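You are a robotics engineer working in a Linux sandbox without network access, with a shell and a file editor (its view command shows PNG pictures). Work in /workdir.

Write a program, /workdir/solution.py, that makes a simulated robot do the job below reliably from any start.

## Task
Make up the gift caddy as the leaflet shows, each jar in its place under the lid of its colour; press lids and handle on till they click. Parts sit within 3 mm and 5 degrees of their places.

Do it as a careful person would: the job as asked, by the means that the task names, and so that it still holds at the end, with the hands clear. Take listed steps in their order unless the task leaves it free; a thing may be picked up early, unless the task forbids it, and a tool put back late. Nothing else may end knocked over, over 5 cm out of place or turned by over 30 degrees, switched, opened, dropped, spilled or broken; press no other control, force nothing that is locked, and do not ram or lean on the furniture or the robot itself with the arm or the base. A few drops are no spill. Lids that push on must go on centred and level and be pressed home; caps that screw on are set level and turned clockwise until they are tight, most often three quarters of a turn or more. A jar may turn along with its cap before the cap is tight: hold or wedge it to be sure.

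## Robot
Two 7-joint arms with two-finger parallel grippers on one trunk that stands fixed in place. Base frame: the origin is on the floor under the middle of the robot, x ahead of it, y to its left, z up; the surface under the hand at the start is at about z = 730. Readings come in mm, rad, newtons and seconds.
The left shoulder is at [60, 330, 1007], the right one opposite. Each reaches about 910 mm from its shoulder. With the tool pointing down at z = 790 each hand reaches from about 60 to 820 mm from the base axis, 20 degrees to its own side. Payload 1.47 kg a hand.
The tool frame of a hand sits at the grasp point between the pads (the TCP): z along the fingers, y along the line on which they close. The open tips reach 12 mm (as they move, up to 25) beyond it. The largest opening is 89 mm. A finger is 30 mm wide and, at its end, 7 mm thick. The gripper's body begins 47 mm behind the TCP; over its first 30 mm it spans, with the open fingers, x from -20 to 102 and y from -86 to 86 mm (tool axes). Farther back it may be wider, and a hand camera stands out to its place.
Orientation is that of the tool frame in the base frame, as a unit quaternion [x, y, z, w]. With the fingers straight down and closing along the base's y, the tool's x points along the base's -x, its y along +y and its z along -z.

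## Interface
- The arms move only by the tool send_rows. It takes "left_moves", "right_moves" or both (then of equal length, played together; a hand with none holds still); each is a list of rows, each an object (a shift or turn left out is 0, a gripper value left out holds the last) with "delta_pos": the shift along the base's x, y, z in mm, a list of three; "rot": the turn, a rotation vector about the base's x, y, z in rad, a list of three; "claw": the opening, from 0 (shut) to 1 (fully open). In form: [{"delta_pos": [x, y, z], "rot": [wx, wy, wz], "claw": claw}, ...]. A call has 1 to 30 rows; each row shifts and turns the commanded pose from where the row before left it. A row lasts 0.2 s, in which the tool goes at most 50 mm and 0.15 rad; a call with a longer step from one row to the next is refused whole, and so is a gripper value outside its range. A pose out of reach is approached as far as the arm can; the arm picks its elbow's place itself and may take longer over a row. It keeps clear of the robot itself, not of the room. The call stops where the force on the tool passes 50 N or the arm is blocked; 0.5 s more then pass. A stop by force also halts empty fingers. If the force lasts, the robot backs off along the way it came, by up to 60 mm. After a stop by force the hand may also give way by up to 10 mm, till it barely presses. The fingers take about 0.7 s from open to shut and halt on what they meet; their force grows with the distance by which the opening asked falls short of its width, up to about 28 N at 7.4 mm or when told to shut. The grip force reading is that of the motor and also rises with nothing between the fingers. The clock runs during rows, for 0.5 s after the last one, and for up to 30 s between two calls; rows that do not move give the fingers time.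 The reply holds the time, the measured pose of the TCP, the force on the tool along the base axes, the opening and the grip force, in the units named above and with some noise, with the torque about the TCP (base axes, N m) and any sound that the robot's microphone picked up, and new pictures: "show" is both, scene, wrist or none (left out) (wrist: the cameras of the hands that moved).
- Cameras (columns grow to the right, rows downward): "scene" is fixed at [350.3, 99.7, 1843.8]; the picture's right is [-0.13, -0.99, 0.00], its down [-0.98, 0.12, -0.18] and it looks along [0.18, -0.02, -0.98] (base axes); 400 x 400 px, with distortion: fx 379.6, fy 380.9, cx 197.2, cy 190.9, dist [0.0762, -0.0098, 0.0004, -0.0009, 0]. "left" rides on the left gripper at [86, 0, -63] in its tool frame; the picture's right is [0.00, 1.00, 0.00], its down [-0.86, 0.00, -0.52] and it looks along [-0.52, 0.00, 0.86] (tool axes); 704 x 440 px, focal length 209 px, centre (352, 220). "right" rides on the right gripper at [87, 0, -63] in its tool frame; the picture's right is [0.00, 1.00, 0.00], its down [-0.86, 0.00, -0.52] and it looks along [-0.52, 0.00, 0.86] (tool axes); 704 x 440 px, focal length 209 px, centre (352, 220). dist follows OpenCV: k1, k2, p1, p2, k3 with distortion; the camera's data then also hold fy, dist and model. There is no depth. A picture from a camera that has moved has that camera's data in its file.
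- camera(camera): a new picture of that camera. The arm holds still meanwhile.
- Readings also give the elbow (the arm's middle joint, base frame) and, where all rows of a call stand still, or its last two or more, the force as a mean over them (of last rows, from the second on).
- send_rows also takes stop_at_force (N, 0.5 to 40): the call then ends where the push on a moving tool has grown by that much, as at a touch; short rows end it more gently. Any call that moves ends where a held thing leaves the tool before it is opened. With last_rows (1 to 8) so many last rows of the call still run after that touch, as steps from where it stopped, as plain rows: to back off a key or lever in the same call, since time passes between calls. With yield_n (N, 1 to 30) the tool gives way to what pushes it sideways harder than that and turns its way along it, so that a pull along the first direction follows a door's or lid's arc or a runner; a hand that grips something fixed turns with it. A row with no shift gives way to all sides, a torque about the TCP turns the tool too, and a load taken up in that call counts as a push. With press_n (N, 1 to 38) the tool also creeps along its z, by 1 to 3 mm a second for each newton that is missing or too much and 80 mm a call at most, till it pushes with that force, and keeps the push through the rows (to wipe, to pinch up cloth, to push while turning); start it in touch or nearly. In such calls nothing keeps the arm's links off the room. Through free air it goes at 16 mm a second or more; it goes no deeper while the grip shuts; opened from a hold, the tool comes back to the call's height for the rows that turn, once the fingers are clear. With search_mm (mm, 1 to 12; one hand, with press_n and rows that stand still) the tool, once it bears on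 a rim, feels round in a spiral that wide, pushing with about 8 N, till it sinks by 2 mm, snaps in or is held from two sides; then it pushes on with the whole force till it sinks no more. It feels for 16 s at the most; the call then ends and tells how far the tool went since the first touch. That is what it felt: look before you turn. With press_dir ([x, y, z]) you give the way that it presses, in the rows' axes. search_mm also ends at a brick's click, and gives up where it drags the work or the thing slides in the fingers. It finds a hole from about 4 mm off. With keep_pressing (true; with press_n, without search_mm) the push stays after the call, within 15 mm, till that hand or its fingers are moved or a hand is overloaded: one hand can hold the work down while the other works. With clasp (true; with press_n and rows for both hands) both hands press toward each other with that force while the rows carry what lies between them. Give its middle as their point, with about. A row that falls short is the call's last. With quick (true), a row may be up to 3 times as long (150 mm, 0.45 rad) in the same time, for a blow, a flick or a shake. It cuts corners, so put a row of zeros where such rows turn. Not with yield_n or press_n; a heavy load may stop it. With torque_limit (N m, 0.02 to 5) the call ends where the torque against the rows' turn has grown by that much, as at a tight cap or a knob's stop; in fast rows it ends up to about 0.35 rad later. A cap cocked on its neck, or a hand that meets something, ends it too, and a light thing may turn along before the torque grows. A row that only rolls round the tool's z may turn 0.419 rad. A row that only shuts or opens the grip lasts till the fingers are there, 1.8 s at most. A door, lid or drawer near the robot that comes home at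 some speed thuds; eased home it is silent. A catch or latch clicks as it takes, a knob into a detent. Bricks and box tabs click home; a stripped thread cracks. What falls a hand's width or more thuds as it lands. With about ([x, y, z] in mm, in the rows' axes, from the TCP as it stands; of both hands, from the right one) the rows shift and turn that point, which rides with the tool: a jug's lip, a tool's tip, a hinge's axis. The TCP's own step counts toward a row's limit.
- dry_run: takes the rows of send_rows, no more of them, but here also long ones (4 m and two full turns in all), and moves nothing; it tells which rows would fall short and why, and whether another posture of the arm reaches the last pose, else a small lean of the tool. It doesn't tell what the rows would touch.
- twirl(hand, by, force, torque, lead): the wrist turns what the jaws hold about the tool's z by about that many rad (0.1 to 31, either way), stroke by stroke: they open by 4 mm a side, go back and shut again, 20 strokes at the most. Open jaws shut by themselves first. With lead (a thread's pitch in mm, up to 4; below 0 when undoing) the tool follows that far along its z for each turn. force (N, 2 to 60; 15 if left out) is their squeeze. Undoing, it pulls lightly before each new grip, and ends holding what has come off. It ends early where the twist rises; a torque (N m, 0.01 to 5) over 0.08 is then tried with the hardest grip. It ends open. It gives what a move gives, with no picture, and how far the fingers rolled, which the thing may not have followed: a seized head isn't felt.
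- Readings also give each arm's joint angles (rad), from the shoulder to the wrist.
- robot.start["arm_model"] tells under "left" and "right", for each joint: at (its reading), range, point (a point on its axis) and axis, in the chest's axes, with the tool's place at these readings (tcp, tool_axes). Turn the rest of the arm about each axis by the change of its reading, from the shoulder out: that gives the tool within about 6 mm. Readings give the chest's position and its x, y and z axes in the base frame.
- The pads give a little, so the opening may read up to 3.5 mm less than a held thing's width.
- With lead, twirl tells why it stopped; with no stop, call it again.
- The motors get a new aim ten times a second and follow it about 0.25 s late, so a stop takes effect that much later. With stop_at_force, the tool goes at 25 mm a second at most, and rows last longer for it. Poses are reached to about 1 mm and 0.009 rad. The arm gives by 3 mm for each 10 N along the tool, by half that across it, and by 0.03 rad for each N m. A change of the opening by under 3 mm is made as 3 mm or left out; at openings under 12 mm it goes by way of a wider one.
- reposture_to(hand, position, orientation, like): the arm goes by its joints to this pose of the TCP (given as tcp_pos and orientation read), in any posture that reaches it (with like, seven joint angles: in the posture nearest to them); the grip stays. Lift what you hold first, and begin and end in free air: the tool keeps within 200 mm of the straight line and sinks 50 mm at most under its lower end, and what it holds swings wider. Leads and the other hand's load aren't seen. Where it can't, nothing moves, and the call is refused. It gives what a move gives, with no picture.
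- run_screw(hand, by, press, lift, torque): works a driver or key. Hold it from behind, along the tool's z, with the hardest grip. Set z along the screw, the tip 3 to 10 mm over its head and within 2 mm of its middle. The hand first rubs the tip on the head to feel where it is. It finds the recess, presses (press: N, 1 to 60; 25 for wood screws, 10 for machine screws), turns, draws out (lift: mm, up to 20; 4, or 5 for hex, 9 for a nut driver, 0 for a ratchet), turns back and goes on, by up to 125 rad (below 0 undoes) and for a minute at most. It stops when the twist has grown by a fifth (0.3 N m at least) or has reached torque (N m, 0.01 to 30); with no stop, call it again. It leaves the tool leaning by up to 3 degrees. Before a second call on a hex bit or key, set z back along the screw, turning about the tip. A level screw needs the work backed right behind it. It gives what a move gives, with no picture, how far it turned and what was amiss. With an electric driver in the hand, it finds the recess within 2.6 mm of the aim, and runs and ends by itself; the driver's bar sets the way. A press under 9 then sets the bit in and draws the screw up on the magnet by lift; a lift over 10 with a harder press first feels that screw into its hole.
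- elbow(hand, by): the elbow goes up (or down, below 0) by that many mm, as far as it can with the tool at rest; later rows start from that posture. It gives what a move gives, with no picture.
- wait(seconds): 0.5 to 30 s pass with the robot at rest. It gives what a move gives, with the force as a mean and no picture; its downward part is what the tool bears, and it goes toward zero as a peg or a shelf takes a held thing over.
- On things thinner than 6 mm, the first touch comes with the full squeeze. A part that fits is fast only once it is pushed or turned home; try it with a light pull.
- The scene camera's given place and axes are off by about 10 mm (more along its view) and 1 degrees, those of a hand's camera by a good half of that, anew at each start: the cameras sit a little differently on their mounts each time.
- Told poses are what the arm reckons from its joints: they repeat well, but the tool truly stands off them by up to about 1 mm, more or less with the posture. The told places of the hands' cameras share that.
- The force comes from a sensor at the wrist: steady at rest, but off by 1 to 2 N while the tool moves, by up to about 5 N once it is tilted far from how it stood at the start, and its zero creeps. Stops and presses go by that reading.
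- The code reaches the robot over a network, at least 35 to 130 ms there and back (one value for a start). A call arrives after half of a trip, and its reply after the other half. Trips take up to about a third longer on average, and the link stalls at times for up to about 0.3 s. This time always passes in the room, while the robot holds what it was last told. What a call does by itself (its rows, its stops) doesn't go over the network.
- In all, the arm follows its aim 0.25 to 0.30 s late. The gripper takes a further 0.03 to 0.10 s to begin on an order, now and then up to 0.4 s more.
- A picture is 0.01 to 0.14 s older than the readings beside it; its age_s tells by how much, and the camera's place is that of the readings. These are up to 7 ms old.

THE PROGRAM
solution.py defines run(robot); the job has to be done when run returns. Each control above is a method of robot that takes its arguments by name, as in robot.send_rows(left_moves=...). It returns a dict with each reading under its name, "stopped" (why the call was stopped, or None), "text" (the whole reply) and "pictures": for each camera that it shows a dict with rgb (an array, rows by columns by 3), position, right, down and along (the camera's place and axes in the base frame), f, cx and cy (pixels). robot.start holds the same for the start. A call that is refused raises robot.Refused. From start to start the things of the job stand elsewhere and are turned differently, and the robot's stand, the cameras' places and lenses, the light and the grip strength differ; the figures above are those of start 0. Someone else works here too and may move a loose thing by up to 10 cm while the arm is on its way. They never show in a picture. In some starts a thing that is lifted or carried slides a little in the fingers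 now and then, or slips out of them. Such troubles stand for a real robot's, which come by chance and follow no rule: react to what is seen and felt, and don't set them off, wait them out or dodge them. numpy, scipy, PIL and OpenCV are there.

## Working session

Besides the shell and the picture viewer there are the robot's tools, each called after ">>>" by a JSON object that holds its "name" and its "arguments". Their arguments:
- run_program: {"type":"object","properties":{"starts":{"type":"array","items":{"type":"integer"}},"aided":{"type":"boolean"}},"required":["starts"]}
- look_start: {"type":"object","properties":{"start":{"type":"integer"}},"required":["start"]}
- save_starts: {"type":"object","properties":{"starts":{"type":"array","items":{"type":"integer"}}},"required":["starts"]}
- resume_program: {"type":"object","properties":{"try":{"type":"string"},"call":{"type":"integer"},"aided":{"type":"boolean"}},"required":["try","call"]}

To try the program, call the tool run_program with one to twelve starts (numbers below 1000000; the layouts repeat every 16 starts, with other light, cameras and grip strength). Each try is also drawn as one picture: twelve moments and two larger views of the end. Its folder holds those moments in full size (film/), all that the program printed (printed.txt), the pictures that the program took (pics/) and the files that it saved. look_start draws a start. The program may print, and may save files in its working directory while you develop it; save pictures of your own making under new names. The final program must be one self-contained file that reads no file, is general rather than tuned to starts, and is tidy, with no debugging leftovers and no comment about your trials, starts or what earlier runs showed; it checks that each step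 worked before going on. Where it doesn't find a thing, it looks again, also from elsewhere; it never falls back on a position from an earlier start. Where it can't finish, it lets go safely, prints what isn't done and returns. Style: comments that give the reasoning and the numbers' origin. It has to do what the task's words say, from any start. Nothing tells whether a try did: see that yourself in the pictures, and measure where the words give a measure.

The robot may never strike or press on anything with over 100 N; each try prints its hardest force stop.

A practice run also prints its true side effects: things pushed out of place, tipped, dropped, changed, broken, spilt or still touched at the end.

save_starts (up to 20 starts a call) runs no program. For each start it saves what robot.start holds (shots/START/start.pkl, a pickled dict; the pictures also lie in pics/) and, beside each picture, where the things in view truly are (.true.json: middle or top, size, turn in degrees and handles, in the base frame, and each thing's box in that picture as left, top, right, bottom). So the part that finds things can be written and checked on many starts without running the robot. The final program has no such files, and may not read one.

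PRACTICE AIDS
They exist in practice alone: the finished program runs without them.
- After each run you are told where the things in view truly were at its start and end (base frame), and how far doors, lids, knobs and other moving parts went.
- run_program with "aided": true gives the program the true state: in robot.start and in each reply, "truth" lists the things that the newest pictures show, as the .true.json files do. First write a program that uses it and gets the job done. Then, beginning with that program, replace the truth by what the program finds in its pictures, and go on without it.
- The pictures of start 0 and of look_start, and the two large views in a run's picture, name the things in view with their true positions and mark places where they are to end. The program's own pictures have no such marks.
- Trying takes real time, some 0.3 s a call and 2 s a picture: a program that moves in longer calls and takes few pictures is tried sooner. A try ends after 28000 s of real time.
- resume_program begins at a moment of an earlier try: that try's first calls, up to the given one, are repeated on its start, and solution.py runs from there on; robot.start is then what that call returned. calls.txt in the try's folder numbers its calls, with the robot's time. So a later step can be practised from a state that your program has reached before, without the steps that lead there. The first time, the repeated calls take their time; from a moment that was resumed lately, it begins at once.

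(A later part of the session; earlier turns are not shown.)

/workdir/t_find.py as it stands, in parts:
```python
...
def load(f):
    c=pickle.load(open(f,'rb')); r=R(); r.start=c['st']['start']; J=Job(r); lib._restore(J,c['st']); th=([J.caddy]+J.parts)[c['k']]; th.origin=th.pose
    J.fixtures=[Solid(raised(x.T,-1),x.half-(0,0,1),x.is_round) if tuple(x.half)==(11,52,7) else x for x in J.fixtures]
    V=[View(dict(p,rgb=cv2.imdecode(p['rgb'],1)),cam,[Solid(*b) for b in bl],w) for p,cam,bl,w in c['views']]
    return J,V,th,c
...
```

>>> {"name": "run_program", "arguments": {"starts": [52,1015,1031,1042,15,9], "aided": true}}

```text
start 52: the program ran to its end; ended at 8 s after 3 calls; force stops 0; side effects: none; picture: runs/036_start52/film.png
truly, at the start (base frame, mm): gift caddy middle [720.0, 28.0, 753.0], turned -90.0 degrees; long divider middle [590.0, 30.0, 754.0], turned -90.0 degrees; short divider middle [510.0, 30.0, 754.0], turned -90.0 degrees; short divider middle [550.0, 30.0, 754.0], turned -90.0 degrees; red cracker jar middle [747.0, 245.0, 765.0], turned 90.0 degrees; yellow cracker jar middle [650.0, 224.0, 765.0], turned -166.0 degrees; green cracker jar middle [694.0, 361.0, 765.0], turned 23.0 degrees; pink cracker jar middle [420.0, 126.0, 765.0], turned -140.0 degrees; blue cracker jar middle [603.0, 333.0, 765.0], turned 117.0 degrees; orange cracker jar middle [457.0, 234.0, 765.0], turned 142.0 degrees; gift card middle [810.0, 275.0, 768.0], turned -90.0 degrees; red jar lid middle [429.0, 14.0, 737.0], turned 160.0 degrees; yellow jar lid middle [760.0, -206.0, 737.0], turned -22.0 degrees; green jar lid middle [516.0, -142.0, 737.0], turned -119.0 degrees; pink jar lid middle [341.0, -133.0, 737.0], turned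 -175.0 degrees; blue jar lid middle [672.0, -172.0, 737.0], turned 78.0 degrees
truly, at the end (base frame, mm): gift caddy middle [720.0, 28.0, 753.0], turned -90.0 degrees; long divider middle [590.0, 30.0, 754.0], turned -90.0 degrees; short divider middle [510.0, 30.0, 754.0], turned -90.0 degrees; short divider middle [550.0, 30.0, 754.0], turned -90.0 degrees; red cracker jar middle [747.0, 245.0, 765.0], turned 90.0 degrees; yellow cracker jar middle [650.0, 224.0, 765.0], turned -166.0 degrees; green cracker jar middle [694.0, 361.0, 765.0], turned 23.0 degrees; pink cracker jar middle [420.0, 126.0, 765.0], turned -140.0 degrees; blue cracker jar middle [603.0, 333.0, 765.0], turned 117.0 degrees; orange cracker jar middle [457.0, 234.0, 765.0], turned 142.0 degrees; gift card middle [810.0, 275.0, 768.0], turned -90.0 degrees; red jar lid middle [429.0, 14.0, 737.0], turned 160.0 degrees; yellow jar lid middle [760.0, -206.0, 737.0], turned -22.0 degrees; green jar lid middle [516.0, -142.0, 737.0], turned -119.0 degrees; pink jar lid middle [341.0, -133.0, 737.0], turned -175.0 degrees; blue jar lid middle [672.0, -172.0, 737.0], turned 78.0 degrees
True 0.2 ; True 0.01 ;

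start 1015: the program ran to its end; ended at 11 s after 4 calls; force stops 0; side effects: none; picture: runs/036_start1015/film.png
truly, at the start (base frame, mm): gift caddy middle [700.0, 83.0, 753.0], turned -96.0 degrees; long divider middle [590.0, 80.0, 754.0], turned -90.0 degrees; short divider middle [510.0, 80.0, 754.0], turned -90.0 degrees; short divider middle [550.0, 80.0, 754.0], turned -90.0 degrees; red cracker jar middle [864.0, 458.0, 765.0], turned 160.0 degrees; yellow cracker jar middle [541.0, 260.0, 765.0], turned -174.0 degrees; green cracker jar middle [680.0, 339.0, 765.0], turned -125.0 degrees; pink cracker jar middle [400.0, 126.0, 765.0], turned 169.0 degrees; blue cracker jar middle [571.0, 351.0, 765.0], turned -151.0 degrees; orange cracker jar middle [454.0, 290.0, 765.0], turned 171.0 degrees; gift card middle [810.0, 325.0, 768.0], turned -90.0 degrees; red jar lid middle [399.0, -79.0, 737.0], turned -95.0 degrees; yellow jar lid middle [457.0, -198.0, 737.0], turned 22.0 degrees; green jar lid middle [505.0, -98.0, 737.0], turned 51.0 degrees; pink jar lid middle [806.0, -129.0, 737.0], turned 115.0 degrees; blue jar lid middle [716.0, -106.0, 737.0], turned -94.0 degrees
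truly, at the end (base frame, mm): gift caddy middle [700.0, 83.0, 753.0], turned -96.0 degrees; long divider middle [590.0, 80.0, 754.0], turned -90.0 degrees; short divider middle [510.0, 80.0, 754.0], turned -90.0 degrees; short divider middle [550.0, 80.0, 754.0], turned -90.0 degrees; red cracker jar middle [864.0, 458.0, 765.0], turned 160.0 degrees; yellow cracker jar middle [541.0, 260.0, 765.0], turned -174.0 degrees; green cracker jar middle [680.0, 339.0, 765.0], turned -125.0 degrees; pink cracker jar middle [400.0, 126.0, 765.0], turned 169.0 degrees; blue cracker jar middle [571.0, 351.0, 765.0], turned -151.0 degrees; orange cracker jar middle [454.0, 290.0, 765.0], turned 171.0 degrees; gift card middle [810.0, 325.0, 768.0], turned -90.0 degrees; red jar lid middle [399.0, -79.0, 737.0], turned -95.0 degrees; yellow jar lid middle [457.0, -198.0, 737.0], turned 22.0 degrees; green jar lid middle [505.0, -98.0, 737.0], turned 51.0 degrees; pink jar lid middle [806.0, -129.0, 737.0], turned 115.0 degrees; blue jar lid middle [716.0, -106.0, 737.0], turned -94.0 degrees
True 0.11 ; True 1.39 ; True 0.02 ;

start 1031: the program ran to its end; ended at 11 s after 4 calls; force stops 0; side effects: none; picture: runs/036_start1031/film.png
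truly, at the start (base frame, mm): gift caddy middle [700.0, 83.0, 753.0], turned -96.0 degrees; long divider middle [590.0, 80.0, 754.0], turned -90.0 degrees; short divider middle [510.0, 80.0, 754.0], turned -90.0 degrees; short divider middle [550.0, 80.0, 754.0], turned -90.0 degrees; red cracker jar middle [864.0, 458.0, 765.0], turned 160.0 degrees; yellow cracker jar middle [541.0, 260.0, 765.0], turned -174.0 degrees; green cracker jar middle [680.0, 339.0, 765.0], turned -125.0 degrees; pink cracker jar middle [400.0, 126.0, 765.0], turned 169.0 degrees; blue cracker jar middle [571.0, 351.0, 765.0], turned -151.0 degrees; orange cracker jar middle [454.0, 290.0, 765.0], turned 171.0 degrees; gift card middle [810.0, 325.0, 768.0], turned -90.0 degrees; red jar lid middle [399.0, -79.0, 737.0], turned -95.0 degrees; yellow jar lid middle [457.0, -198.0, 737.0], turned 22.0 degrees; green jar lid middle [505.0, -98.0, 737.0], turned 51.0 degrees; pink jar lid middle [806.0, -129.0, 737.0], turned 115.0 degrees; blue jar lid middle [716.0, -106.0, 737.0], turned -94.0 degrees
truly, at the end (base frame, mm): gift caddy middle [700.0, 83.0, 753.0], turned -96.0 degrees; long divider middle [590.0, 80.0, 754.0], turned -90.0 degrees; short divider middle [510.0, 80.0, 754.0], turned -90.0 degrees; short divider middle [550.0, 80.0, 754.0], turned -90.0 degrees; red cracker jar middle [864.0, 458.0, 765.0], turned 160.0 degrees; yellow cracker jar middle [541.0, 260.0, 765.0], turned -174.0 degrees; green cracker jar middle [680.0, 339.0, 765.0], turned -125.0 degrees; pink cracker jar middle [400.0, 126.0, 765.0], turned 169.0 degrees; blue cracker jar middle [571.0, 351.0, 765.0], turned -151.0 degrees; orange cracker jar middle [454.0, 290.0, 765.0], turned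 171.0 degrees; gift card middle [810.0, 325.0, 768.0], turned -90.0 degrees; red jar lid middle [399.0, -79.0, 737.0], turned -95.0 degrees; yellow jar lid middle [457.0, -198.0, 737.0], turned 22.0 degrees; green jar lid middle [505.0, -98.0, 737.0], turned 51.0 degrees; pink jar lid middle [806.0, -129.0, 737.0], turned 115.0 degrees; blue jar lid middle [716.0, -106.0, 737.0], turned -94.0 degrees
True 0.08 ; True 1.61 ; True 0.01 ;

start 1042: the program ran to its end; ended at 11 s after 4 calls; force stops 0; side effects: none; picture: runs/036_start1042/film.png
truly, at the start (base frame, mm): gift caddy middle [728.0, 65.0, 753.0], turned 77.0 degrees; long divider middle [590.0, 30.0, 754.0], turned -90.0 degrees; short divider middle [510.0, 30.0, 754.0], turned -90.0 degrees; short divider middle [550.0, 30.0, 754.0], turned -90.0 degrees; red cracker jar middle [443.0, 281.0, 765.0], turned 153.0 degrees; yellow cracker jar middle [681.0, 279.0, 765.0], turned 38.0 degrees; green cracker jar middle [388.0, 385.0, 765.0], turned 70.0 degrees; pink cracker jar middle [383.0, 114.0, 765.0], turned 168.0 degrees; blue cracker jar middle [567.0, 217.0, 765.0], turned 82.0 degrees; orange cracker jar middle [567.0, 388.0, 765.0], turned 28.0 degrees; gift card middle [810.0, 275.0, 768.0], turned -90.0 degrees; red jar lid middle [620.0, -411.0, 737.0], turned -90.0 degrees; yellow jar lid middle [348.0, -103.0, 737.0], turned -143.0 degrees; green jar lid middle [724.0, -396.0, 737.0], turned -96.0 degrees; pink jar lid middle [840.0, -275.0, 737.0], turned -7.0 degrees; blue jar lid middle [801.0, -164.0, 737.0], turned 121.0 degrees
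truly, at the end (base frame, mm): gift caddy middle [728.0, 65.0, 753.0], turned 77.0 degrees; long divider middle [590.0, 30.0, 754.0], turned -90.0 degrees; short divider middle [510.0, 30.0, 754.0], turned -90.0 degrees; short divider middle [550.0, 30.0, 754.0], turned -90.0 degrees; red cracker jar middle [443.0, 281.0, 765.0], turned 153.0 degrees; yellow cracker jar middle [681.0, 279.0, 765.0], turned 38.0 degrees; green cracker jar middle [388.0, 385.0, 765.0], turned 70.0 degrees; pink cracker jar middle [383.0, 114.0, 765.0], turned 168.0 degrees; blue cracker jar middle [567.0, 217.0, 765.0], turned 82.0 degrees; orange cracker jar middle [567.0, 388.0, 765.0], turned 28.0 degrees; gift card middle [810.0, 275.0, 768.0], turned -90.0 degrees; red jar lid middle [620.0, -411.0, 737.0], turned -90.0 degrees; yellow jar lid middle [348.0, -103.0, 737.0], turned -143.0 degrees; green jar lid middle [724.0, -396.0, 737.0], turned -96.0 degrees; pink jar lid middle [840.0, -275.0, 737.0], turned -7.0 degrees; blue jar lid middle [801.0, -164.0, 737.0], turned 121.0 degrees
True 0.04 ; True 1.81 ; False 1.35 stopped (left hand): the arm was blocked (forearm on something outside); the commanded pose is now the measured one;

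start 15: the program ran to its end; ended at 9 s after 3 calls; force stops 0; side effects: none; picture: runs/036_start15/film.png
truly, at the start (base frame, mm): gift caddy middle [697.0, 50.0, 753.0], turned -90.0 degrees; long divider middle [590.0, 30.0, 754.0], turned -90.0 degrees; short divider middle [510.0, 30.0, 754.0], turned -90.0 degrees; short divider middle [550.0, 30.0, 754.0], turned -90.0 degrees; red cracker jar middle [725.0, 356.0, 765.0], turned -51.0 degrees; yellow cracker jar middle [590.0, 410.0, 765.0], turned -143.0 degrees; green cracker jar middle [333.0, 291.0, 765.0], turned 134.0 degrees; pink cracker jar middle [397.0, 136.0, 765.0], turned -106.0 degrees; blue cracker jar middle [645.0, 248.0, 765.0], turned 46.0 degrees; orange cracker jar middle [491.0, 215.0, 765.0], turned 22.0 degrees; gift card middle [810.0, 275.0, 768.0], turned -90.0 degrees; red jar lid middle [639.0, -143.0, 737.0], turned 11.0 degrees; yellow jar lid middle [532.0, -262.0, 737.0], turned 164.0 degrees; green jar lid middle [397.0, 38.0, 737.0], turned -62.0 degrees; pink jar lid middle [631.0, -269.0, 737.0], turned 82.0 degrees; blue jar lid middle [775.0, -161.0, 737.0], turned 121.0 degrees
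truly, at the end (base frame, mm): gift caddy middle [697.0, 50.0, 753.0], turned -90.0 degrees; long divider middle [590.0, 30.0, 754.0], turned -90.0 degrees; short divider middle [510.0, 30.0, 754.0], turned -90.0 degrees; short divider middle [550.0, 30.0, 754.0], turned -90.0 degrees; red cracker jar middle [725.0, 356.0, 765.0], turned -51.0 degrees; yellow cracker jar middle [590.0, 410.0, 765.0], turned -143.0 degrees; green cracker jar middle [333.0, 291.0, 765.0], turned 134.0 degrees; pink cracker jar middle [397.0, 136.0, 765.0], turned -106.0 degrees; blue cracker jar middle [645.0, 248.0, 765.0], turned 46.0 degrees; orange cracker jar middle [491.0, 215.0, 765.0], turned 22.0 degrees; gift card middle [810.0, 275.0, 768.0], turned -90.0 degrees; red jar lid middle [639.0, -143.0, 737.0], turned 11.0 degrees; yellow jar lid middle [532.0, -262.0, 737.0], turned 164.0 degrees; green jar lid middle [397.0, 38.0, 737.0], turned -62.0 degrees; pink jar lid middle [631.0, -269.0, 737.0], turned 82.0 degrees; blue jar lid middle [775.0, -161.0, 737.0], turned 121.0 degrees
True 0.22 ; True 0.01 ;

start 9: the program ran to its end; ended at 9 s after 3 calls; force stops 0; side effects: none; picture: runs/036_start9/film.png
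truly, at the start (base frame, mm): gift caddy middle [737.0, 179.0, 753.0], turned -97.0 degrees; long divider middle [590.0, 180.0, 754.0], turned -90.0 degrees; short divider middle [510.0, 180.0, 754.0], turned -90.0 degrees; short divider middle [550.0, 180.0, 754.0], turned -90.0 degrees; red cracker jar middle [397.0, 261.0, 765.0], turned 0.0 degrees; yellow cracker jar middle [710.0, 534.0, 765.0], turned 124.0 degrees; green cracker jar middle [859.0, 512.0, 765.0], turned 79.0 degrees; pink cracker jar middle [577.0, 481.0, 765.0], turned 89.0 degrees; blue cracker jar middle [520.0, 363.0, 765.0], turned -21.0 degrees; orange cracker jar middle [689.0, 382.0, 765.0], turned -6.0 degrees; gift card middle [810.0, 425.0, 768.0], turned -90.0 degrees; red jar lid middle [563.0, -35.0, 737.0], turned 126.0 degrees; yellow jar lid middle [827.0, -58.0, 737.0], turned 18.0 degrees; green jar lid middle [537.0, 58.0, 737.0], turned -107.0 degrees; pink jar lid middle [370.0, 106.0, 737.0], turned 13.0 degrees; blue jar lid middle [695.0, -24.0, 737.0], turned -94.0 degrees
truly, at the end (base frame, mm): gift caddy middle [737.0, 179.0, 753.0], turned -97.0 degrees; long divider middle [590.0, 180.0, 754.0], turned -90.0 degrees; short divider middle [510.0, 180.0, 754.0], turned -90.0 degrees; short divider middle [550.0, 180.0, 754.0], turned -90.0 degrees; red cracker jar middle [397.0, 261.0, 765.0], turned 0.0 degrees; yellow cracker jar middle [710.0, 534.0, 765.0], turned 124.0 degrees; green cracker jar middle [859.0, 512.0, 765.0], turned 79.0 degrees; pink cracker jar middle [577.0, 481.0, 765.0], turned 89.0 degrees; blue cracker jar middle [520.0, 363.0, 765.0], turned -21.0 degrees; orange cracker jar middle [689.0, 382.0, 765.0], turned -6.0 degrees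; gift card middle [810.0, 425.0, 768.0], turned -90.0 degrees; red jar lid middle [563.0, -35.0, 737.0], turned 126.0 degrees; yellow jar lid middle [827.0, -58.0, 737.0], turned 18.0 degrees; green jar lid middle [537.0, 58.0, 737.0], turned -107.0 degrees; pink jar lid middle [370.0, 106.0, 737.0], turned 13.0 degrees; blue jar lid middle [695.0, -24.0, 737.0], turned -94.0 degrees
True 0.11 ; True 0.01 ;
```

```bash
cd /workdir && cat > tmp/jl.py <<'EOF'
import sys,glob,pickle,numpy as np
np.set_printoptions(precision=2,suppress=True,linewidth=200)
for d in sorted(glob.glob(f'runs/{sys.argv[1]}*')):
    f=open(d+'/log.pkl','rb'); print(d)
    for _ in range(int(sys.argv[2])):
        try: n,k,r=pickle.load(f)
        except EOFError: break
        if k.get('hand')=='right': continue
        print('  ',np.array(k.get('like',[])),'->',(np.array(r['left_joint angles']),r['t']) if isinstance(r,dict) else r)
EOF
python tmp/jl.py 036_start10 6; ls runs | tail -8
```

```text
runs/036_start1015
   [] -> (array([ 1.18,  1.11, -2.07,  1.83,  0.97,  1.88,  2.27]), 0.0)
   [ 1.53  0.   -1.13  1.9   0.    1.24  1.14] -> (array([ 1.42, -0.01, -1.02,  1.9 , -0.01,  1.24,  1.14]), 2.1)
   [0.   0.   0.4  1.9  0.   1.24 0.57] -> (array([ 1.39, -0.  , -0.99,  1.9 , -0.  ,  1.24,  0.57]), 4.5)
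   [-0.15 -0.82  0.16  2.71  0.14  1.08 -0.08] -> (array([-0.13, -0.82,  0.14,  2.71,  0.13,  1.07, -0.08]), 10.9)
runs/036_start1031
   [] -> (array([ 1.33,  1.15, -2.1 ,  1.98,  0.95,  1.84,  2.29]), 0.0)
   [ 1.73  0.   -1.33  1.9   0.    1.24  1.15] -> (array([ 1.65,  0.  , -1.25,  1.9 ,  0.01,  1.24,  1.14]), 2.1)
   [0.   0.   0.4  1.9  0.   1.24 0.57] -> (array([ 1.61,  0.  , -1.21,  1.9 ,  0.  ,  1.24,  0.57]), 4.7)
   [-0.15 -0.82  0.16  2.71  0.14  1.08 -0.08] -> (array([-0.13, -0.82,  0.14,  2.71,  0.13,  1.08, -0.07]), 11.2)
runs/036_start1042
   [] -> (array([ 1.46,  0.28, -1.63,  1.92,  0.29,  1.25,  2.88]), 0.0)
   [ 1.9   0.   -1.5   1.9   0.    1.24  1.44] -> (array([ 1.86,  0.02, -1.47,  1.9 ,  0.02,  1.24,  1.42]), 2.4)
   [0.   0.   0.4  1.9  0.   1.24 0.71] -> (array([ 1.81, -0.  , -1.41,  1.9 , -0.01,  1.24,  0.71]), 5.2)
   [-0.15 -0.82  0.16  2.71  0.14  1.08 -0.08] -> (array([ 1.2 , -0.21, -0.91,  2.13,  0.05,  1.19,  0.48]), 11.3)
032_start56
032_start57
036_start1015
036_start1031
036_start1042
036_start15
036_start52
036_start9
```

```bash
cd /workdir && grep -n "draw_in\|drawn_in" src/* && sed -n '/def draw_in/,/^    def [a-z_]*(self/p' src/70_arm.py && sed -n '/def swing/,/^    def [a-z_]*(self/p' src/70_arm.py && cat tmp/sw4.py && cat x_start.py && cat tmp/jl.py
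```

```text
src/70_arm.py:72:    def draw_in(self):
src/75_table.py:68:        self.arms[0].draw_in()
src/80_planning.py:49:def drawn_in(arm, T, by=0):
src/80_planning.py:102:        up, down = ([raised(T, min(RISE, height)), drawn_in(arm, raised(T, height), inset)]
src/90_job.py:394:            above = drawn_in(arm, shifted(T, height * UP - back * T[:3, 0]) @ grasp)
    def draw_in(self):
        """Sets the upper arm upright, with the hand 0.4 rad toward the middle. On that way the elbow's
        lean only shrinks, whereas a direct swing to the rest may take it farther out first. An elbow
        that hangs forward comes up sideways and only then turns, or the hand would sink."""
        for turn in (1.3 * self.joints[0], 0) if self.joints[1] > 0.2 else (0,):
            joints = np.array([turn, 0, 0.4 - turn, 1.9, 0, np.pi - 1.9, self.joints[6] / 2])
            self.swing(self.linkage.forward(joints)[0], joints)

    def grip(self, opening):
    def swing(self, goal, joints):
        """Goes by the joints, which also puts the elbow in its place. Tells whether it got there."""
        try:
            self.read(self.robot.reposture_to(hand=self.side, position=list(goal[:3, 3]), like=list(joints),
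                                              orientation=list(Rotation.from_matrix(goal[:3, :3]).as_quat())))
        except self.robot.Refused:
            return False
        return not self.stopped

    def draw_in(self):
import sys,glob,pickle,time,numpy as np
sys.path.insert(0,'.')
from lib import *
np.set_printoptions(precision=2,suppress=True,linewidth=200)
S=pickle.load(open('tmp/starts.pkl','rb')); W={s%16:w for s,(st,w) in S.items()}
for d in glob.glob('shots/1???'):
    s=int(d[6:]); S[s]=(pickle.load(open(d+'/start.pkl','rb')),W[s%16])
for h,q4,k1 in [eval(x) for x in sys.argv[1:]]:
  rows=[]
  for s,(st,wy) in sorted(S.items()):
    class R: start=st
    a=Arm(R,'left'); L=a.linkage
    def my(q): l=np.vstack([a.links(q),carry(L.forward(q)[0],hand_skin(89))]); return (l[:,1]+l[:,3]).max()
    via=np.array([0,0,h,q4,0,np.pi-q4,a.joints[6]/2])
    def seg(A,B):
        P=np.linspace(A,B,int(np.abs(A-B).max()/0.05)+2); Z=np.array([L.forward(q)[0][:3,3] for q in P]); u=unit(Z[-1]-Z[0])
        return [my(q) for q in P],min(Z[0,2],Z[-1,2])-Z[:,2].min(),np.linalg.norm(np.cross(Z-Z[0],u),axis=1).max(),Z[:,2].min(),Z[:,1].min()
    v1=via+k1*a.joints[0]*np.array([1,0,-1,0,0,0,0]); A,B=seg(a.joints,v1),seg(via,a.rest_joints); E=np.array(A[0]+B[0]); assert abs(v1[:3]).max()<3
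    peak=max([E[i] for i in range(1,len(E)) if E[i]>E[i-1]],default=0)
    rows.append((s,wy,E[0],E[1]-E[0] if E[0]>wy-15 else -99,peak,max(A[1],B[1]),max(A[2],B[2]),min(A[3],B[3]),min(A[4],B[4])))
  R=np.array(rows); print(h,q4,k1,L.forward(via)[0][:3,3],tilt_of(L.forward(via)[0]))
  for k,name,sg in ((3,'first step',1),(4,'peak',1),(5,'sink',1),(6,'off line',1),(7,'z',-1),(8,'y',-1)):
    o=np.argsort(-sg*R[:,k])[:6]; print('  ',name,[(int(R[i,0]),round(R[i,k],1).item()) for i in o])

def run(robot):
    np.set_printoptions(precision=2, suppress=True, linewidth=170)
    robot = _Logged(robot); job = Job(robot); a = job.arms[0]; sw = a.swing
    def swing(T, q):
        ok = sw(T, q); print(ok, np.abs(a.joints - q).max().round(2), a.stopped or '', end='; '); return ok
    a.swing = swing
    a.draw_in()
    for arm in job.arms[::-1]: arm.swing(arm.rest, arm.rest_joints)
import sys,glob,pickle,numpy as np
np.set_printoptions(precision=2,suppress=True,linewidth=200)
for d in sorted(glob.glob(f'runs/{sys.argv[1]}*')):
    f=open(d+'/log.pkl','rb'); print(d)
    for _ in range(int(sys.argv[2])):
        try: n,k,r=pickle.load(f)
        except EOFError: break
        if k.get('hand')=='right': continue
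        print('  ',np.array(k.get('like',[])),'->',(np.array(r['left_joint angles']),r['t']) if isinstance(r,dict) else r)
```

```bash
cd /workdir && cat src/20_kinematics* && cat src/70_arm.py
```

```text
# ---------------------------------------------------------------- arm kinematics

class Linkage:
    """The joints of one arm, from the model that the robot tells at the start."""

    def __init__(self, start, side):
        model = start["arm_model"][side]
        chest = pose(start["chest position"], np.array(start["chest axes"]).T)
        self.zero, self.limits = np.array(model["at"]), np.array(model["range"])
        self.points = carry(chest, model["point"])
        self.axes = unit(np.array(model["axis"]) @ chest[:3, :3].T)
        self.tool = chest @ pose(model["tcp"], np.array(model["tool_axes"]).T)
        self.shoulder = self.points[0]
        # The wrist joint sits behind the TCP and to one side of the tool's axis.
        wrist = carry(inverse(self.tool), self.points[5])
        self.wrist_back, self.wrist_aside = -wrist[2], np.hypot(wrist[0], wrist[1])
        # How far to the left the elbow may go; until the room is known, no farther than the shoulders.
        self.leftmost = abs(self.shoulder[1]) - 5

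    def forward(self, q):
        """The tool's pose, and a point and the direction of each joint's axis."""
        turns = Rotation.from_rotvec(self.axes * (q - self.zero)[:, None]).as_matrix()
        R, t = np.eye(3), np.zeros(3)
        points, axes = np.empty((7, 3)), np.empty((7, 3))
        for i, turn in enumerate(turns):
            points[i], axes[i] = R @ self.points[i] + t, R @ self.axes[i]
            R = R @ turn
            t = points[i] - R @ self.points[i]
        return pose(t, R) @ self.tool, points, axes

    def stretch(self, T):
        """The least distance from shoulder to wrist joint with which the tool takes this pose."""
        out = T[:3, 3] - self.wrist_back * T[:3, 2] - self.shoulder
        along = out @ T[:3, 2]
        return np.hypot(along, np.linalg.norm(out - along * T[:3, 2]) - self.wrist_aside)

    def follow(self, q, goal, elbow_normal=None):
        """Joints for goal by least joint motion from q, as the robot follows rows; None if there
        are none. With elbow_normal the elbow is also brought into the plane across that."""
        for _ in range(40):
            T, points, axes = self.forward(q)
            # Lengths in metres, so that they weigh about as much as the angles.
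            J = np.vstack([np.cross(axes, T[:3, 3] - points).T / 1000, axes.T])
            miss = np.r_[(goal[:3, 3] - T[:3, 3]) / 1000, turn_between(T, goal)]
            arrived = np.linalg.norm(miss) < 5e-4
            if elbow_normal is not None:
                swing = np.cross(axes, points[3] - points) @ elbow_normal * (np.arange(7) < 3)
                J = np.vstack([J, swing / 1000])
                miss = np.r_[miss, (self.shoulder - points[3]) @ elbow_normal / 1000]
            if arrived and np.linalg.norm(miss) < 2e-3:
                inside = (q > self.limits[:, 0] + 0.05) & (q < self.limits[:, 1] - 0.05)
                return q if inside.all() else None
            step = J.T @ np.linalg.solve(J @ J.T + 1e-5 * np.eye(len(J)), miss)
            q = q + step * min(1, 0.4 / np.abs(step).max())
        return None

    def postures(self, goal):
        """Joints for goal with the elbow up, and then with it leaning more and more to the right,
        away from the wall along the table's left side."""
        out = goal[:3, 3] - self.wrist_back * goal[:3, 2] - self.shoulder
        bearing = np.degrees(np.arctan2(out[1], out[0]))
        roll = wrapped(np.degrees(np.arctan2(goal[0, 1], -goal[1, 1])) - bearing)
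        sense = np.sign(self.axes[0, 2])
        guess = np.array([sense * np.radians(bearing), 0.4, 0, 1.8, 0, 1.0, -sense * np.radians(roll)])
        for lean in (0, 8, 16, 26, 38):
            q = self.follow(guess, goal, spin(unit(out), lean) @ unit(np.cross(UP, out)))
            # If it leans, it leans well over: from a nearly upright upper arm it would swing wildly.
            if q is not None and self.forward(q)[1][3, 1] < self.leftmost and (lean == 0 or abs(q[1]) > 0.55):
                if abs(q[2]) > np.pi / 2:
                    # Half a turn of joints 1 and 3 with joint 2 mirrored is the same posture, off the limits.
                    q[:3] = q[0] - np.pi * np.sign(q[0]), -q[1], q[2] - np.pi * np.sign(q[2])
                yield q


# ---------------------------------------------------------------- one arm

class Trouble(Exception):
    """A step did not work out."""


class Impasse(Trouble):
    """A step can't be done, so that trying it again is of no use."""


class Arm:
    """Moves one arm and keeps its latest readings. Every move starts from the measured pose, so
    what a stop or a sagging load did to the commanded pose never adds up."""

    FARTHEST, NEAREST = 637.0, 215.0     # shoulder to wrist, with some bend left in the elbow

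    def __init__(self, robot, side):
        self.robot, self.side, self.sign = robot, side, 1 if side == "left" else -1
        self.linkage = Linkage(robot.start, side)
        self.rest = pose((350, self.sign * 320, 980), tool_axes(0, 10))
        self.rest_joints = next(self.linkage.postures(self.rest))
        self.load, self.white, self.partner = None, None, None
        self.clicked, self.mishaps = False, 0       # since it has gripped its load
        self.note(robot.start)
        self.idle_force = self.force
        told = robot.start["pictures"][side]
        axes = Rotation.from_matrix(np.c_[told["right"], told["down"], told["along"]]).as_matrix()
        self.mount = inverse(self.pose) @ pose(told["position"], axes)

    def read(self, reply):
        self.note(reply)
        self.partner.note(reply)

    def note(self, reply):
        own = {key[len(self.side) + 1:]: value for key, value in reply.items() if key.startswith(self.side + "_")}
        self.pose = pose(own["tcp_pos"], Rotation.from_quat(own["orientation"]).as_matrix())
        self.force, self.joints = np.array(own["force"]), np.array(own["joint angles"])
        self.opening, self.stopped = own["opening"], reply["stopped"]
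        self.clicked |= "snap" in (reply.get("heard") or "")

    def send(self, rows, **options):
        for first in range(0, len(rows), 30):
            reply = self.robot.send_rows(**{self.side + "_moves": rows[first:first + 30]}, **options)
            self.read(reply)
            if self.stopped:
                break
        return reply

    def move(self, *goals, step=35.0, guard=None):
        """Goes straight from pose to pose, `step` mm a row; with a guard (N) only until it feels
        that much. Tells whether it went the whole way."""
        if all(steps_between(self.pose, goal, 2.5) == 1 for goal in goals) and not guard:
            return True
        rows = []
        for A, B in zip((self.pose, *goals), goals):
            count = steps_between(A, B, step)
            rows += [dict(delta_pos=list((B - A)[:3, 3] / count), rot=list(turn_between(A, B) / count))] * count
        self.send(rows, **({"stop_at_force": guard} if guard else {}))
        return not self.stopped

    def swing(self, goal, joints):
        """Goes by the joints, which also puts the elbow in its place. Tells whether it got there."""
        try:
            self.read(self.robot.reposture_to(hand=self.side, position=list(goal[:3, 3]), like=list(joints),
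                                              orientation=list(Rotation.from_matrix(goal[:3, :3]).as_quat())))
        except self.robot.Refused:
            return False
        return not self.stopped

    def draw_in(self):
        """Sets the upper arm upright, with the hand 0.4 rad toward the middle. On that way the elbow's
        lean only shrinks, whereas a direct swing to the rest may take it farther out first. An elbow
        that hangs forward comes up sideways and only then turns, or the hand would sink."""
        for turn in (1.3 * self.joints[0], 0) if self.joints[1] > 0.2 else (0,):
            joints = np.array([turn, 0, 0.4 - turn, 1.9, 0, np.pi - 1.9, self.joints[6] / 2])
            self.swing(self.linkage.forward(joints)[0], joints)

    def grip(self, opening):
        if abs(opening - self.opening) > 1.5:
            self.send([dict(claw=min(1.0, opening / WIDE_OPEN))])

    def press(self, most, deepest):
        """Pushes straight down until it hears a click (True), or feels `most` N or has sunk by
        `deepest` mm (False), and eases off again.

        The arm gives about 1 mm for each newton, mostly at its shoulder. So the push is made as a
        turn about the shoulder, and what still pulls sideways is taken out from step to step;
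        otherwise the hand would drag the work along."""
        anchor, lever = self.pose, self.pose[:3, 3] - self.linkage.shoulder
        turn = 3.5 * np.cross(UP, lever) / (lever[:2] @ lever[:2])
        total = np.r_[-(self.force - self.idle_force)[2] * UP, 0, 0, 0]
        while not self.clicked and total[2] > -2 * most - deepest:
            push, off = self.force - self.idle_force, (anchor - self.pose)[:3, 3]
            if push[2] > most or off[2] > deepest:
                break
            shift = np.cross(turn, lever) + (0.7 * off + 0.12 * push) * (1, 1, 0)
            self.send([dict(delta_pos=list(shift), rot=list(turn))])
            total += np.r_[shift, turn]
            dbg("   press", self.force - self.idle_force, (self.pose - anchor)[:3, 3], self.clicked)
            if self.stopped:
                return self.clicked     # a stop eases off by itself
        # The hand stays as deep as it has sunk, or it would lift the work.
        total[2] += max(0, (anchor - self.pose)[2, 3] - 1)
        self.send([dict(delta_pos=list(-total[:3] / 4), rot=list(-total[3:] / 4))] * 4)
        return self.clicked

    def wipe(self, shift):
        """Goes along at 20 mm a second, pressing down with 5 N."""
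        count = int(np.linalg.norm(shift) / 4)
        rows = [dict(delta_pos=[0, 0, 0])] * 4 + [dict(delta_pos=list(shift / count))] * count
        self.send(rows, press_n=5, press_dir=[0, 0, -1], yield_n=15)

    def picture(self):
        # A picture is up to 0.14 s older than its readings, so the hand first comes to rest.
        reply = self.send([dict(delta_pos=[0, 0, 0])] * 2, show="wrist")
        self.idle_force = self.force
        return reply["pictures"][self.side]

    def view(self, picture, tool, hidden_by=()):
        own = [solid.placed(tool) for solid in fingers(self.opening) + HAND_BODY[:1]]
        return View(picture, tool @ self.mount, own + list(hidden_by), self.white)

    def reaches(self, T, spare=0):
        return self.NEAREST + spare < self.linkage.stretch(T) < self.FARTHEST - spare

    def bearing(self, place):
        """The direction (degrees) from the shoulder to a place."""
        out = place - self.linkage.shoulder
        return np.degrees(np.arctan2(out[1], out[0]))

    def bends(self, joints):
        """The arm's course from shoulder to hand as rows of point and radius, as the cameras see
        it. The housings of elbow and wrist stand out along their axes, to the arm's own side."""
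        T, points, axes = self.linkage.forward(joints)
        elbow, wrist, out = points[3], points[5], self.sign * axes
        forearm = out[4] * np.sign(out[4] @ (wrist - elbow))
        return np.array([(*points[1], 62), (*elbow, 60), (*(elbow + 78 * out[3]), 66),
                         (*(wrist - 275 * forearm + 65 * out[3]), 48), (*(wrist - 250 * forearm), 48),
                         (*(wrist - 165 * forearm), 42), (*(wrist + 62 * out[5]), 42), (*wrist, 44),
                         (*carry(T, -self.linkage.wrist_back * UP), 44), (*carry(T, -170 * UP), 44)])

    def links(self, joints):
        """The arm as a string of balls, no more than 35 mm apart."""
        bends = self.bends(joints)
        return np.vstack([np.linspace(a, b, int(np.linalg.norm(b - a) / 35) + 2) for a, b in zip(bends, bends[1:])])

    def hand(self, T=None):
        T = self.pose if T is None else T
        return [solid.placed(T) for solid in fingers(self.opening) + HAND_BODY + [HAND_CAMERA]]

    def solids(self, at_rest=False):
        T, joints = (self.rest, self.rest_joints) if at_rest else (self.pose, self.joints)
        bends = self.bends(joints)
        return self.hand(T) + [tube(a[3] + 10, a[:3], b[:3]) for a, b in zip(bends, bends[1:])]

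    def skin(self, slide=0):
        """The hand with what it holds, in the tool frame; the load also as if it had slid down."""
        held = [carry(inverse(self.pose) @ raised(self.load.pose, -by), self.load.kind.shape.skin)
                for by in {0, slide} if self.load]
        return np.vstack([hand_skin(round(self.opening))] + held)
```

```bash
cd /workdir && sed -n 1,135p src/75_table.py && python tmp/jl.py 036 4
```

```text
# ---------------------------------------------------------------- what stands where

# The leaflet's plan of the jars, back row first and from left to right, in the caddy's frame.
CELLS = dict(red=(36, 72), yellow=(36, 0), green=(36, -72), pink=(-36, 72), blue=(-36, 0), orange=(-36, -72))
LID_HOME = 60.0         # a closed lid's underside above the jar's
LIDS_TOP = FLOOR + LID_HOME + LID_HEIGHT
CARD_FALL = 8.0         # the card slides the last mm by itself, where the lids leave no room for a finger
HANDLE_HOME = 10.0

# Where the left camera goes to see the table (place, yaw, tilt, roll); the right one mirrors it.
# The turns about all three axes are what reveals the camera's mount.
SURVEY = [((560, 250, 1090), 0, 30, 0), ((700, 260, 1060), 0, 48, 0), ((620, 100, 1070), -45, 25, 15),
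          ((520, 120, 1050), -90, 10, 0), ((560, 330, 1050), 55, 15, -15), ((480, 200, 1080), -20, 38, -18),
          ((600, 60, 1020), -10, 5, 0)]
TOP = (270, -620), (1010, 720)      # the corners of the part of the table where the kit is laid out
WHOLE_TOP = (190, -620), (1010, 720)    # a jar can roll right up to the front edge

TUMBLING = dict(x=4, y=4, z=4, roll=8, pitch=4, yaw=4)      # the spans of a fit in all freedoms


def overviews(arm, offset=(0, 0, 0)):
    """The tool's poses for a look over the table."""
    return [pose(np.add(place, offset) * (1, arm.sign, 1) - axes @ CAMERA_AT, axes) for place, yaw, tilt, roll in SURVEY
            for axes in [tool_axes(arm.sign * yaw, tilt, arm.sign * roll)]]


def search(plan, shape, base, levels, yaws, count):
    """The likeliest poses of a shape, each fitted to the views, with its support."""
    spans = dict(x=5, y=5, yaw=3) if len(yaws) > 1 else dict(x=5, y=5)
    return [fit(shape, T, plan.views, spans) for T in plan.places_for(shape, base, levels, yaws, count)]


class Table:
    """The arms, the kit and all that is in their way."""

    def __init__(self, robot):
        self.robot, self.arms = robot, [Arm(robot, "left"), Arm(robot, "right")]
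        self.arms[1].partner, self.arms[0].partner = self.arms
        self.caddy = Thing("caddy", CADDIES)
        self.dividers = [Thing("long divider", LONG, standing(0, 0, FLOOR, 90), "pale"),
                         Thing("first short divider", SHORT, standing(0, 36, FLOOR), "pale"),
                         Thing("second short divider", SHORT, standing(0, -36, FLOOR), "pale")]
        self.jars = [Thing(f"{colour} jar", JARS, standing(*cell, FLOOR), colour) for colour, cell in CELLS.items()]
        self.lids = [Thing(f"{jar.colour} lid", LIDS, raised(jar.seat, LID_HOME), jar.colour) for jar in self.jars]
        self.card = Thing("card", CARDS, standing(-78.5, 0, POCKET_FLOOR, -90))
        self.handle = Thing("handle", HANDLES, standing(0, 0, HANDLE_HOME, 90), "red")
        self.parts = [*self.dividers, *self.jars, *self.lids, self.card, self.handle]
        self.fixtures, self.ground = [], []

    def solids(self, *but):
        """All that is known to stand there, but for some things and whatever rides with them."""
        things = [thing for thing in [self.caddy] + self.parts
                  if thing.local is not None and thing not in but and thing.parent not in but]
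        return self.fixtures + [solid for thing in things for solid in thing.solids()]

    def obstacles(self, arm, *but, other_rests=False):
        return self.solids(arm, *but) + arm.partner.solids(other_rests) + self.ground

    def look(self, arm):
        return arm.view(arm.picture(), arm.pose, arm.partner.hand())

    def survey(self):
        """Finds the cameras' mounts and everything on the table; if need be, from more places."""
        views, points = [], []
        # The left elbow may begin right next to the wall.
        self.arms[0].draw_in()
        for arm in self.arms[::-1]:
            arm.swing(arm.rest, arm.rest_joints)
            arm.grip(WIDE_OPEN)
        # What is still faint after a second round will be seen from nearer before it is gripped.
        for offset, least in (((0, 0, 0), SURE + 0.04), ((-70, -30, -20), SURE - 0.06)):
            for arm in self.arms:
                pictures, tools = [], []
                for T in overviews(arm, offset):
                    if any(arm.swing(T, joints) for joints in arm.linkage.postures(T)):
                        pictures.append(arm.picture())
                        tools.append(arm.pose)
                arm.swing(arm.rest, arm.rest_joints)
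                arm.mount, seen = calibrate(pictures, tools, arm.mount)
                arm.white = white_of(map(arm.view, pictures, tools))
                points.append(seen)
                views += map(arm.view, pictures, tools)
            plan = Plan(views, *TOP)
            missing = self.identify(plan, least)
            if not missing:
                self.fixtures += LEAFLET.at(find_leaflet(np.vstack(points), views, self.caddy.pose[:3, 3]))
                self.add_wall(find_wall(plan))
                self.ground = [Clutter(plan, self.solids()), box((200, 1200), (-1500, 1500), (TABLE - 40, TABLE))]
                return
        raise Trouble("can't find the " + ", ".join(missing))

    def add_wall(self, wall):
        self.fixtures.append(wall)
        for arm in self.arms:
            arm.linkage.leftmost = wall.T[1, 3] - wall.half[1] - 170

    def identify(self, plan, least):
        """Finds the kit in a plan of the whole table, and tells what lacks the least support."""
        views, base, missing = plan.views, TABLE + STAND_FLOOR, []
        for thing in self.parts:
            thing.local = None

        def best(name, found):
            T, support = max(found, key=lambda pair: pair[1], default=(pose(), 0))
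            dbg(name, T[:3, 3], round(yaw_of(T), 1), round(support, 2))
            if support < least:
                missing.append(name)
            return T

        self.caddy.put(CADDIES.right_way(best("caddy", search(plan, CADDY, TABLE, (RIM,), range(0, 180, 3), 3)), views))
        # A flat part alone looks like any straight edge, so each is searched for with its stand.
        filled = sum((shape.moved(slot) for shape, slot in RACK_SLOTS), RACK)
        rack = best("dividers", search(plan, filled, base, (40, -2), range(0, 360, 3), 3))
        for divider, (shape, slot) in zip(self.dividers, RACK_SLOTS):
            divider.put(fit(shape, rack @ slot, views, dict(x=8, y=2, yaw=1))[0])
        self.handle.put(best("handle", search(plan, HANDLE + HANDLE_STAND, base, (BAR, 35.5, -2), range(0, 180, 3), 3)))
        self.fixtures = RACK.at(rack) + HANDLE_STAND.at(self.handle.pose)
        # The card has play in its stand, so it is fitted once more by itself.
        stands = search(plan, CARD + CARD_STAND, base, (68, 14.5, -4), range(0, 180, 6), 12)
        card = best("card", [fit(CARD, T, views, dict(x=3, y=3), CARD_STAND.at(T))
                             for T, _ in stands if self.has_room(CARD, T)])
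        self.card.put(CARDS.right_way(card, views))
        self.fixtures += CARD_STAND.at(card)
        for things in (self.jars, self.lids):
            kind = things[0].kind
            found = [T for T, support in search(plan, kind.shape, TABLE, kind.levels, (0,), 16)
                     if support > least and self.has_room(kind.shape, T)]
            tints = [tint_at(kind.paint, T, views, kind.shape.at(T)) for T in found]
            errors = np.array([[mismatch(tint, thing.colour) for tint in tints] for thing in things])
            named = {i: j for i, j in zip(*linear_sum_assignment(errors)) if errors[i, j] < 1}
            for i, thing in enumerate(things):
                if i in named:
                    thing.put(found[named[i]])
runs/036_start1015
   [] -> (array([ 1.18,  1.11, -2.07,  1.83,  0.97,  1.88,  2.27]), 0.0)
   [ 1.53  0.   -1.13  1.9   0.    1.24  1.14] -> (array([ 1.42, -0.01, -1.02,  1.9 , -0.01,  1.24,  1.14]), 2.1)
   [0.   0.   0.4  1.9  0.   1.24 0.57] -> (array([ 1.39, -0.  , -0.99,  1.9 , -0.  ,  1.24,  0.57]), 4.5)
runs/036_start1031
   [] -> (array([ 1.33,  1.15, -2.1 ,  1.98,  0.95,  1.84,  2.29]), 0.0)
   [ 1.73  0.   -1.33  1.9   0.    1.24  1.15] -> (array([ 1.65,  0.  , -1.25,  1.9 ,  0.01,  1.24,  1.14]), 2.1)
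   [0.   0.   0.4  1.9  0.   1.24 0.57] -> (array([ 1.61,  0.  , -1.21,  1.9 ,  0.  ,  1.24,  0.57]), 4.7)
runs/036_start1042
   [] -> (array([ 1.46,  0.28, -1.63,  1.92,  0.29,  1.25,  2.88]), 0.0)
   [ 1.9   0.   -1.5   1.9   0.    1.24  1.44] -> (array([ 1.86,  0.02, -1.47,  1.9 ,  0.02,  1.24,  1.42]), 2.4)
   [0.   0.   0.4  1.9  0.   1.24 0.71] -> (array([ 1.81, -0.  , -1.41,  1.9 , -0.01,  1.24,  0.71]), 5.2)
runs/036_start15
   [] -> (array([ 0.39, -0.21, -0.21,  2.22, -0.05,  1.13, -2.94]), 0.0)
   [ 0.    0.    0.4   1.9   0.    1.24 -1.47] -> (array([ 0.22,  0.  ,  0.18,  1.9 ,  0.  ,  1.24, -1.47]), 2.5)
   [-0.15 -0.82  0.16  2.71  0.14  1.08 -0.08] -> (array([-0.14, -0.82,  0.14,  2.71,  0.13,  1.08, -0.08]), 8.8)
runs/036_start52
   [] -> (array([ 0.08,  0.03,  0.11,  1.95, -0.  ,  1.16, -2.95]), 0.0)
   [ 0.    0.    0.4   1.9   0.    1.24 -1.47] -> (array([ 0.2 ,  0.  ,  0.2 ,  1.9 , -0.  ,  1.24, -1.47]), 2.5)
   [-0.15 -0.82  0.16  2.71  0.14  1.08 -0.08] -> (array([-0.14, -0.82,  0.15,  2.71,  0.13,  1.07, -0.07]), 8.3)
runs/036_start9
   [] -> (array([ 1.78, -0.55, -1.5 ,  1.74, -0.55,  1.46, -2.78]), 0.0)
   [ 0.    0.    0.4   1.9   0.    1.24 -1.39] -> (array([ 0.11, -0.  ,  0.29,  1.9 ,  0.  ,  1.24, -1.39]), 2.9)
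   [-0.15 -0.82  0.16  2.71  0.14  1.08 -0.08] -> (array([-0.14, -0.83,  0.15,  2.71,  0.13,  1.08, -0.07]), 8.7)
```

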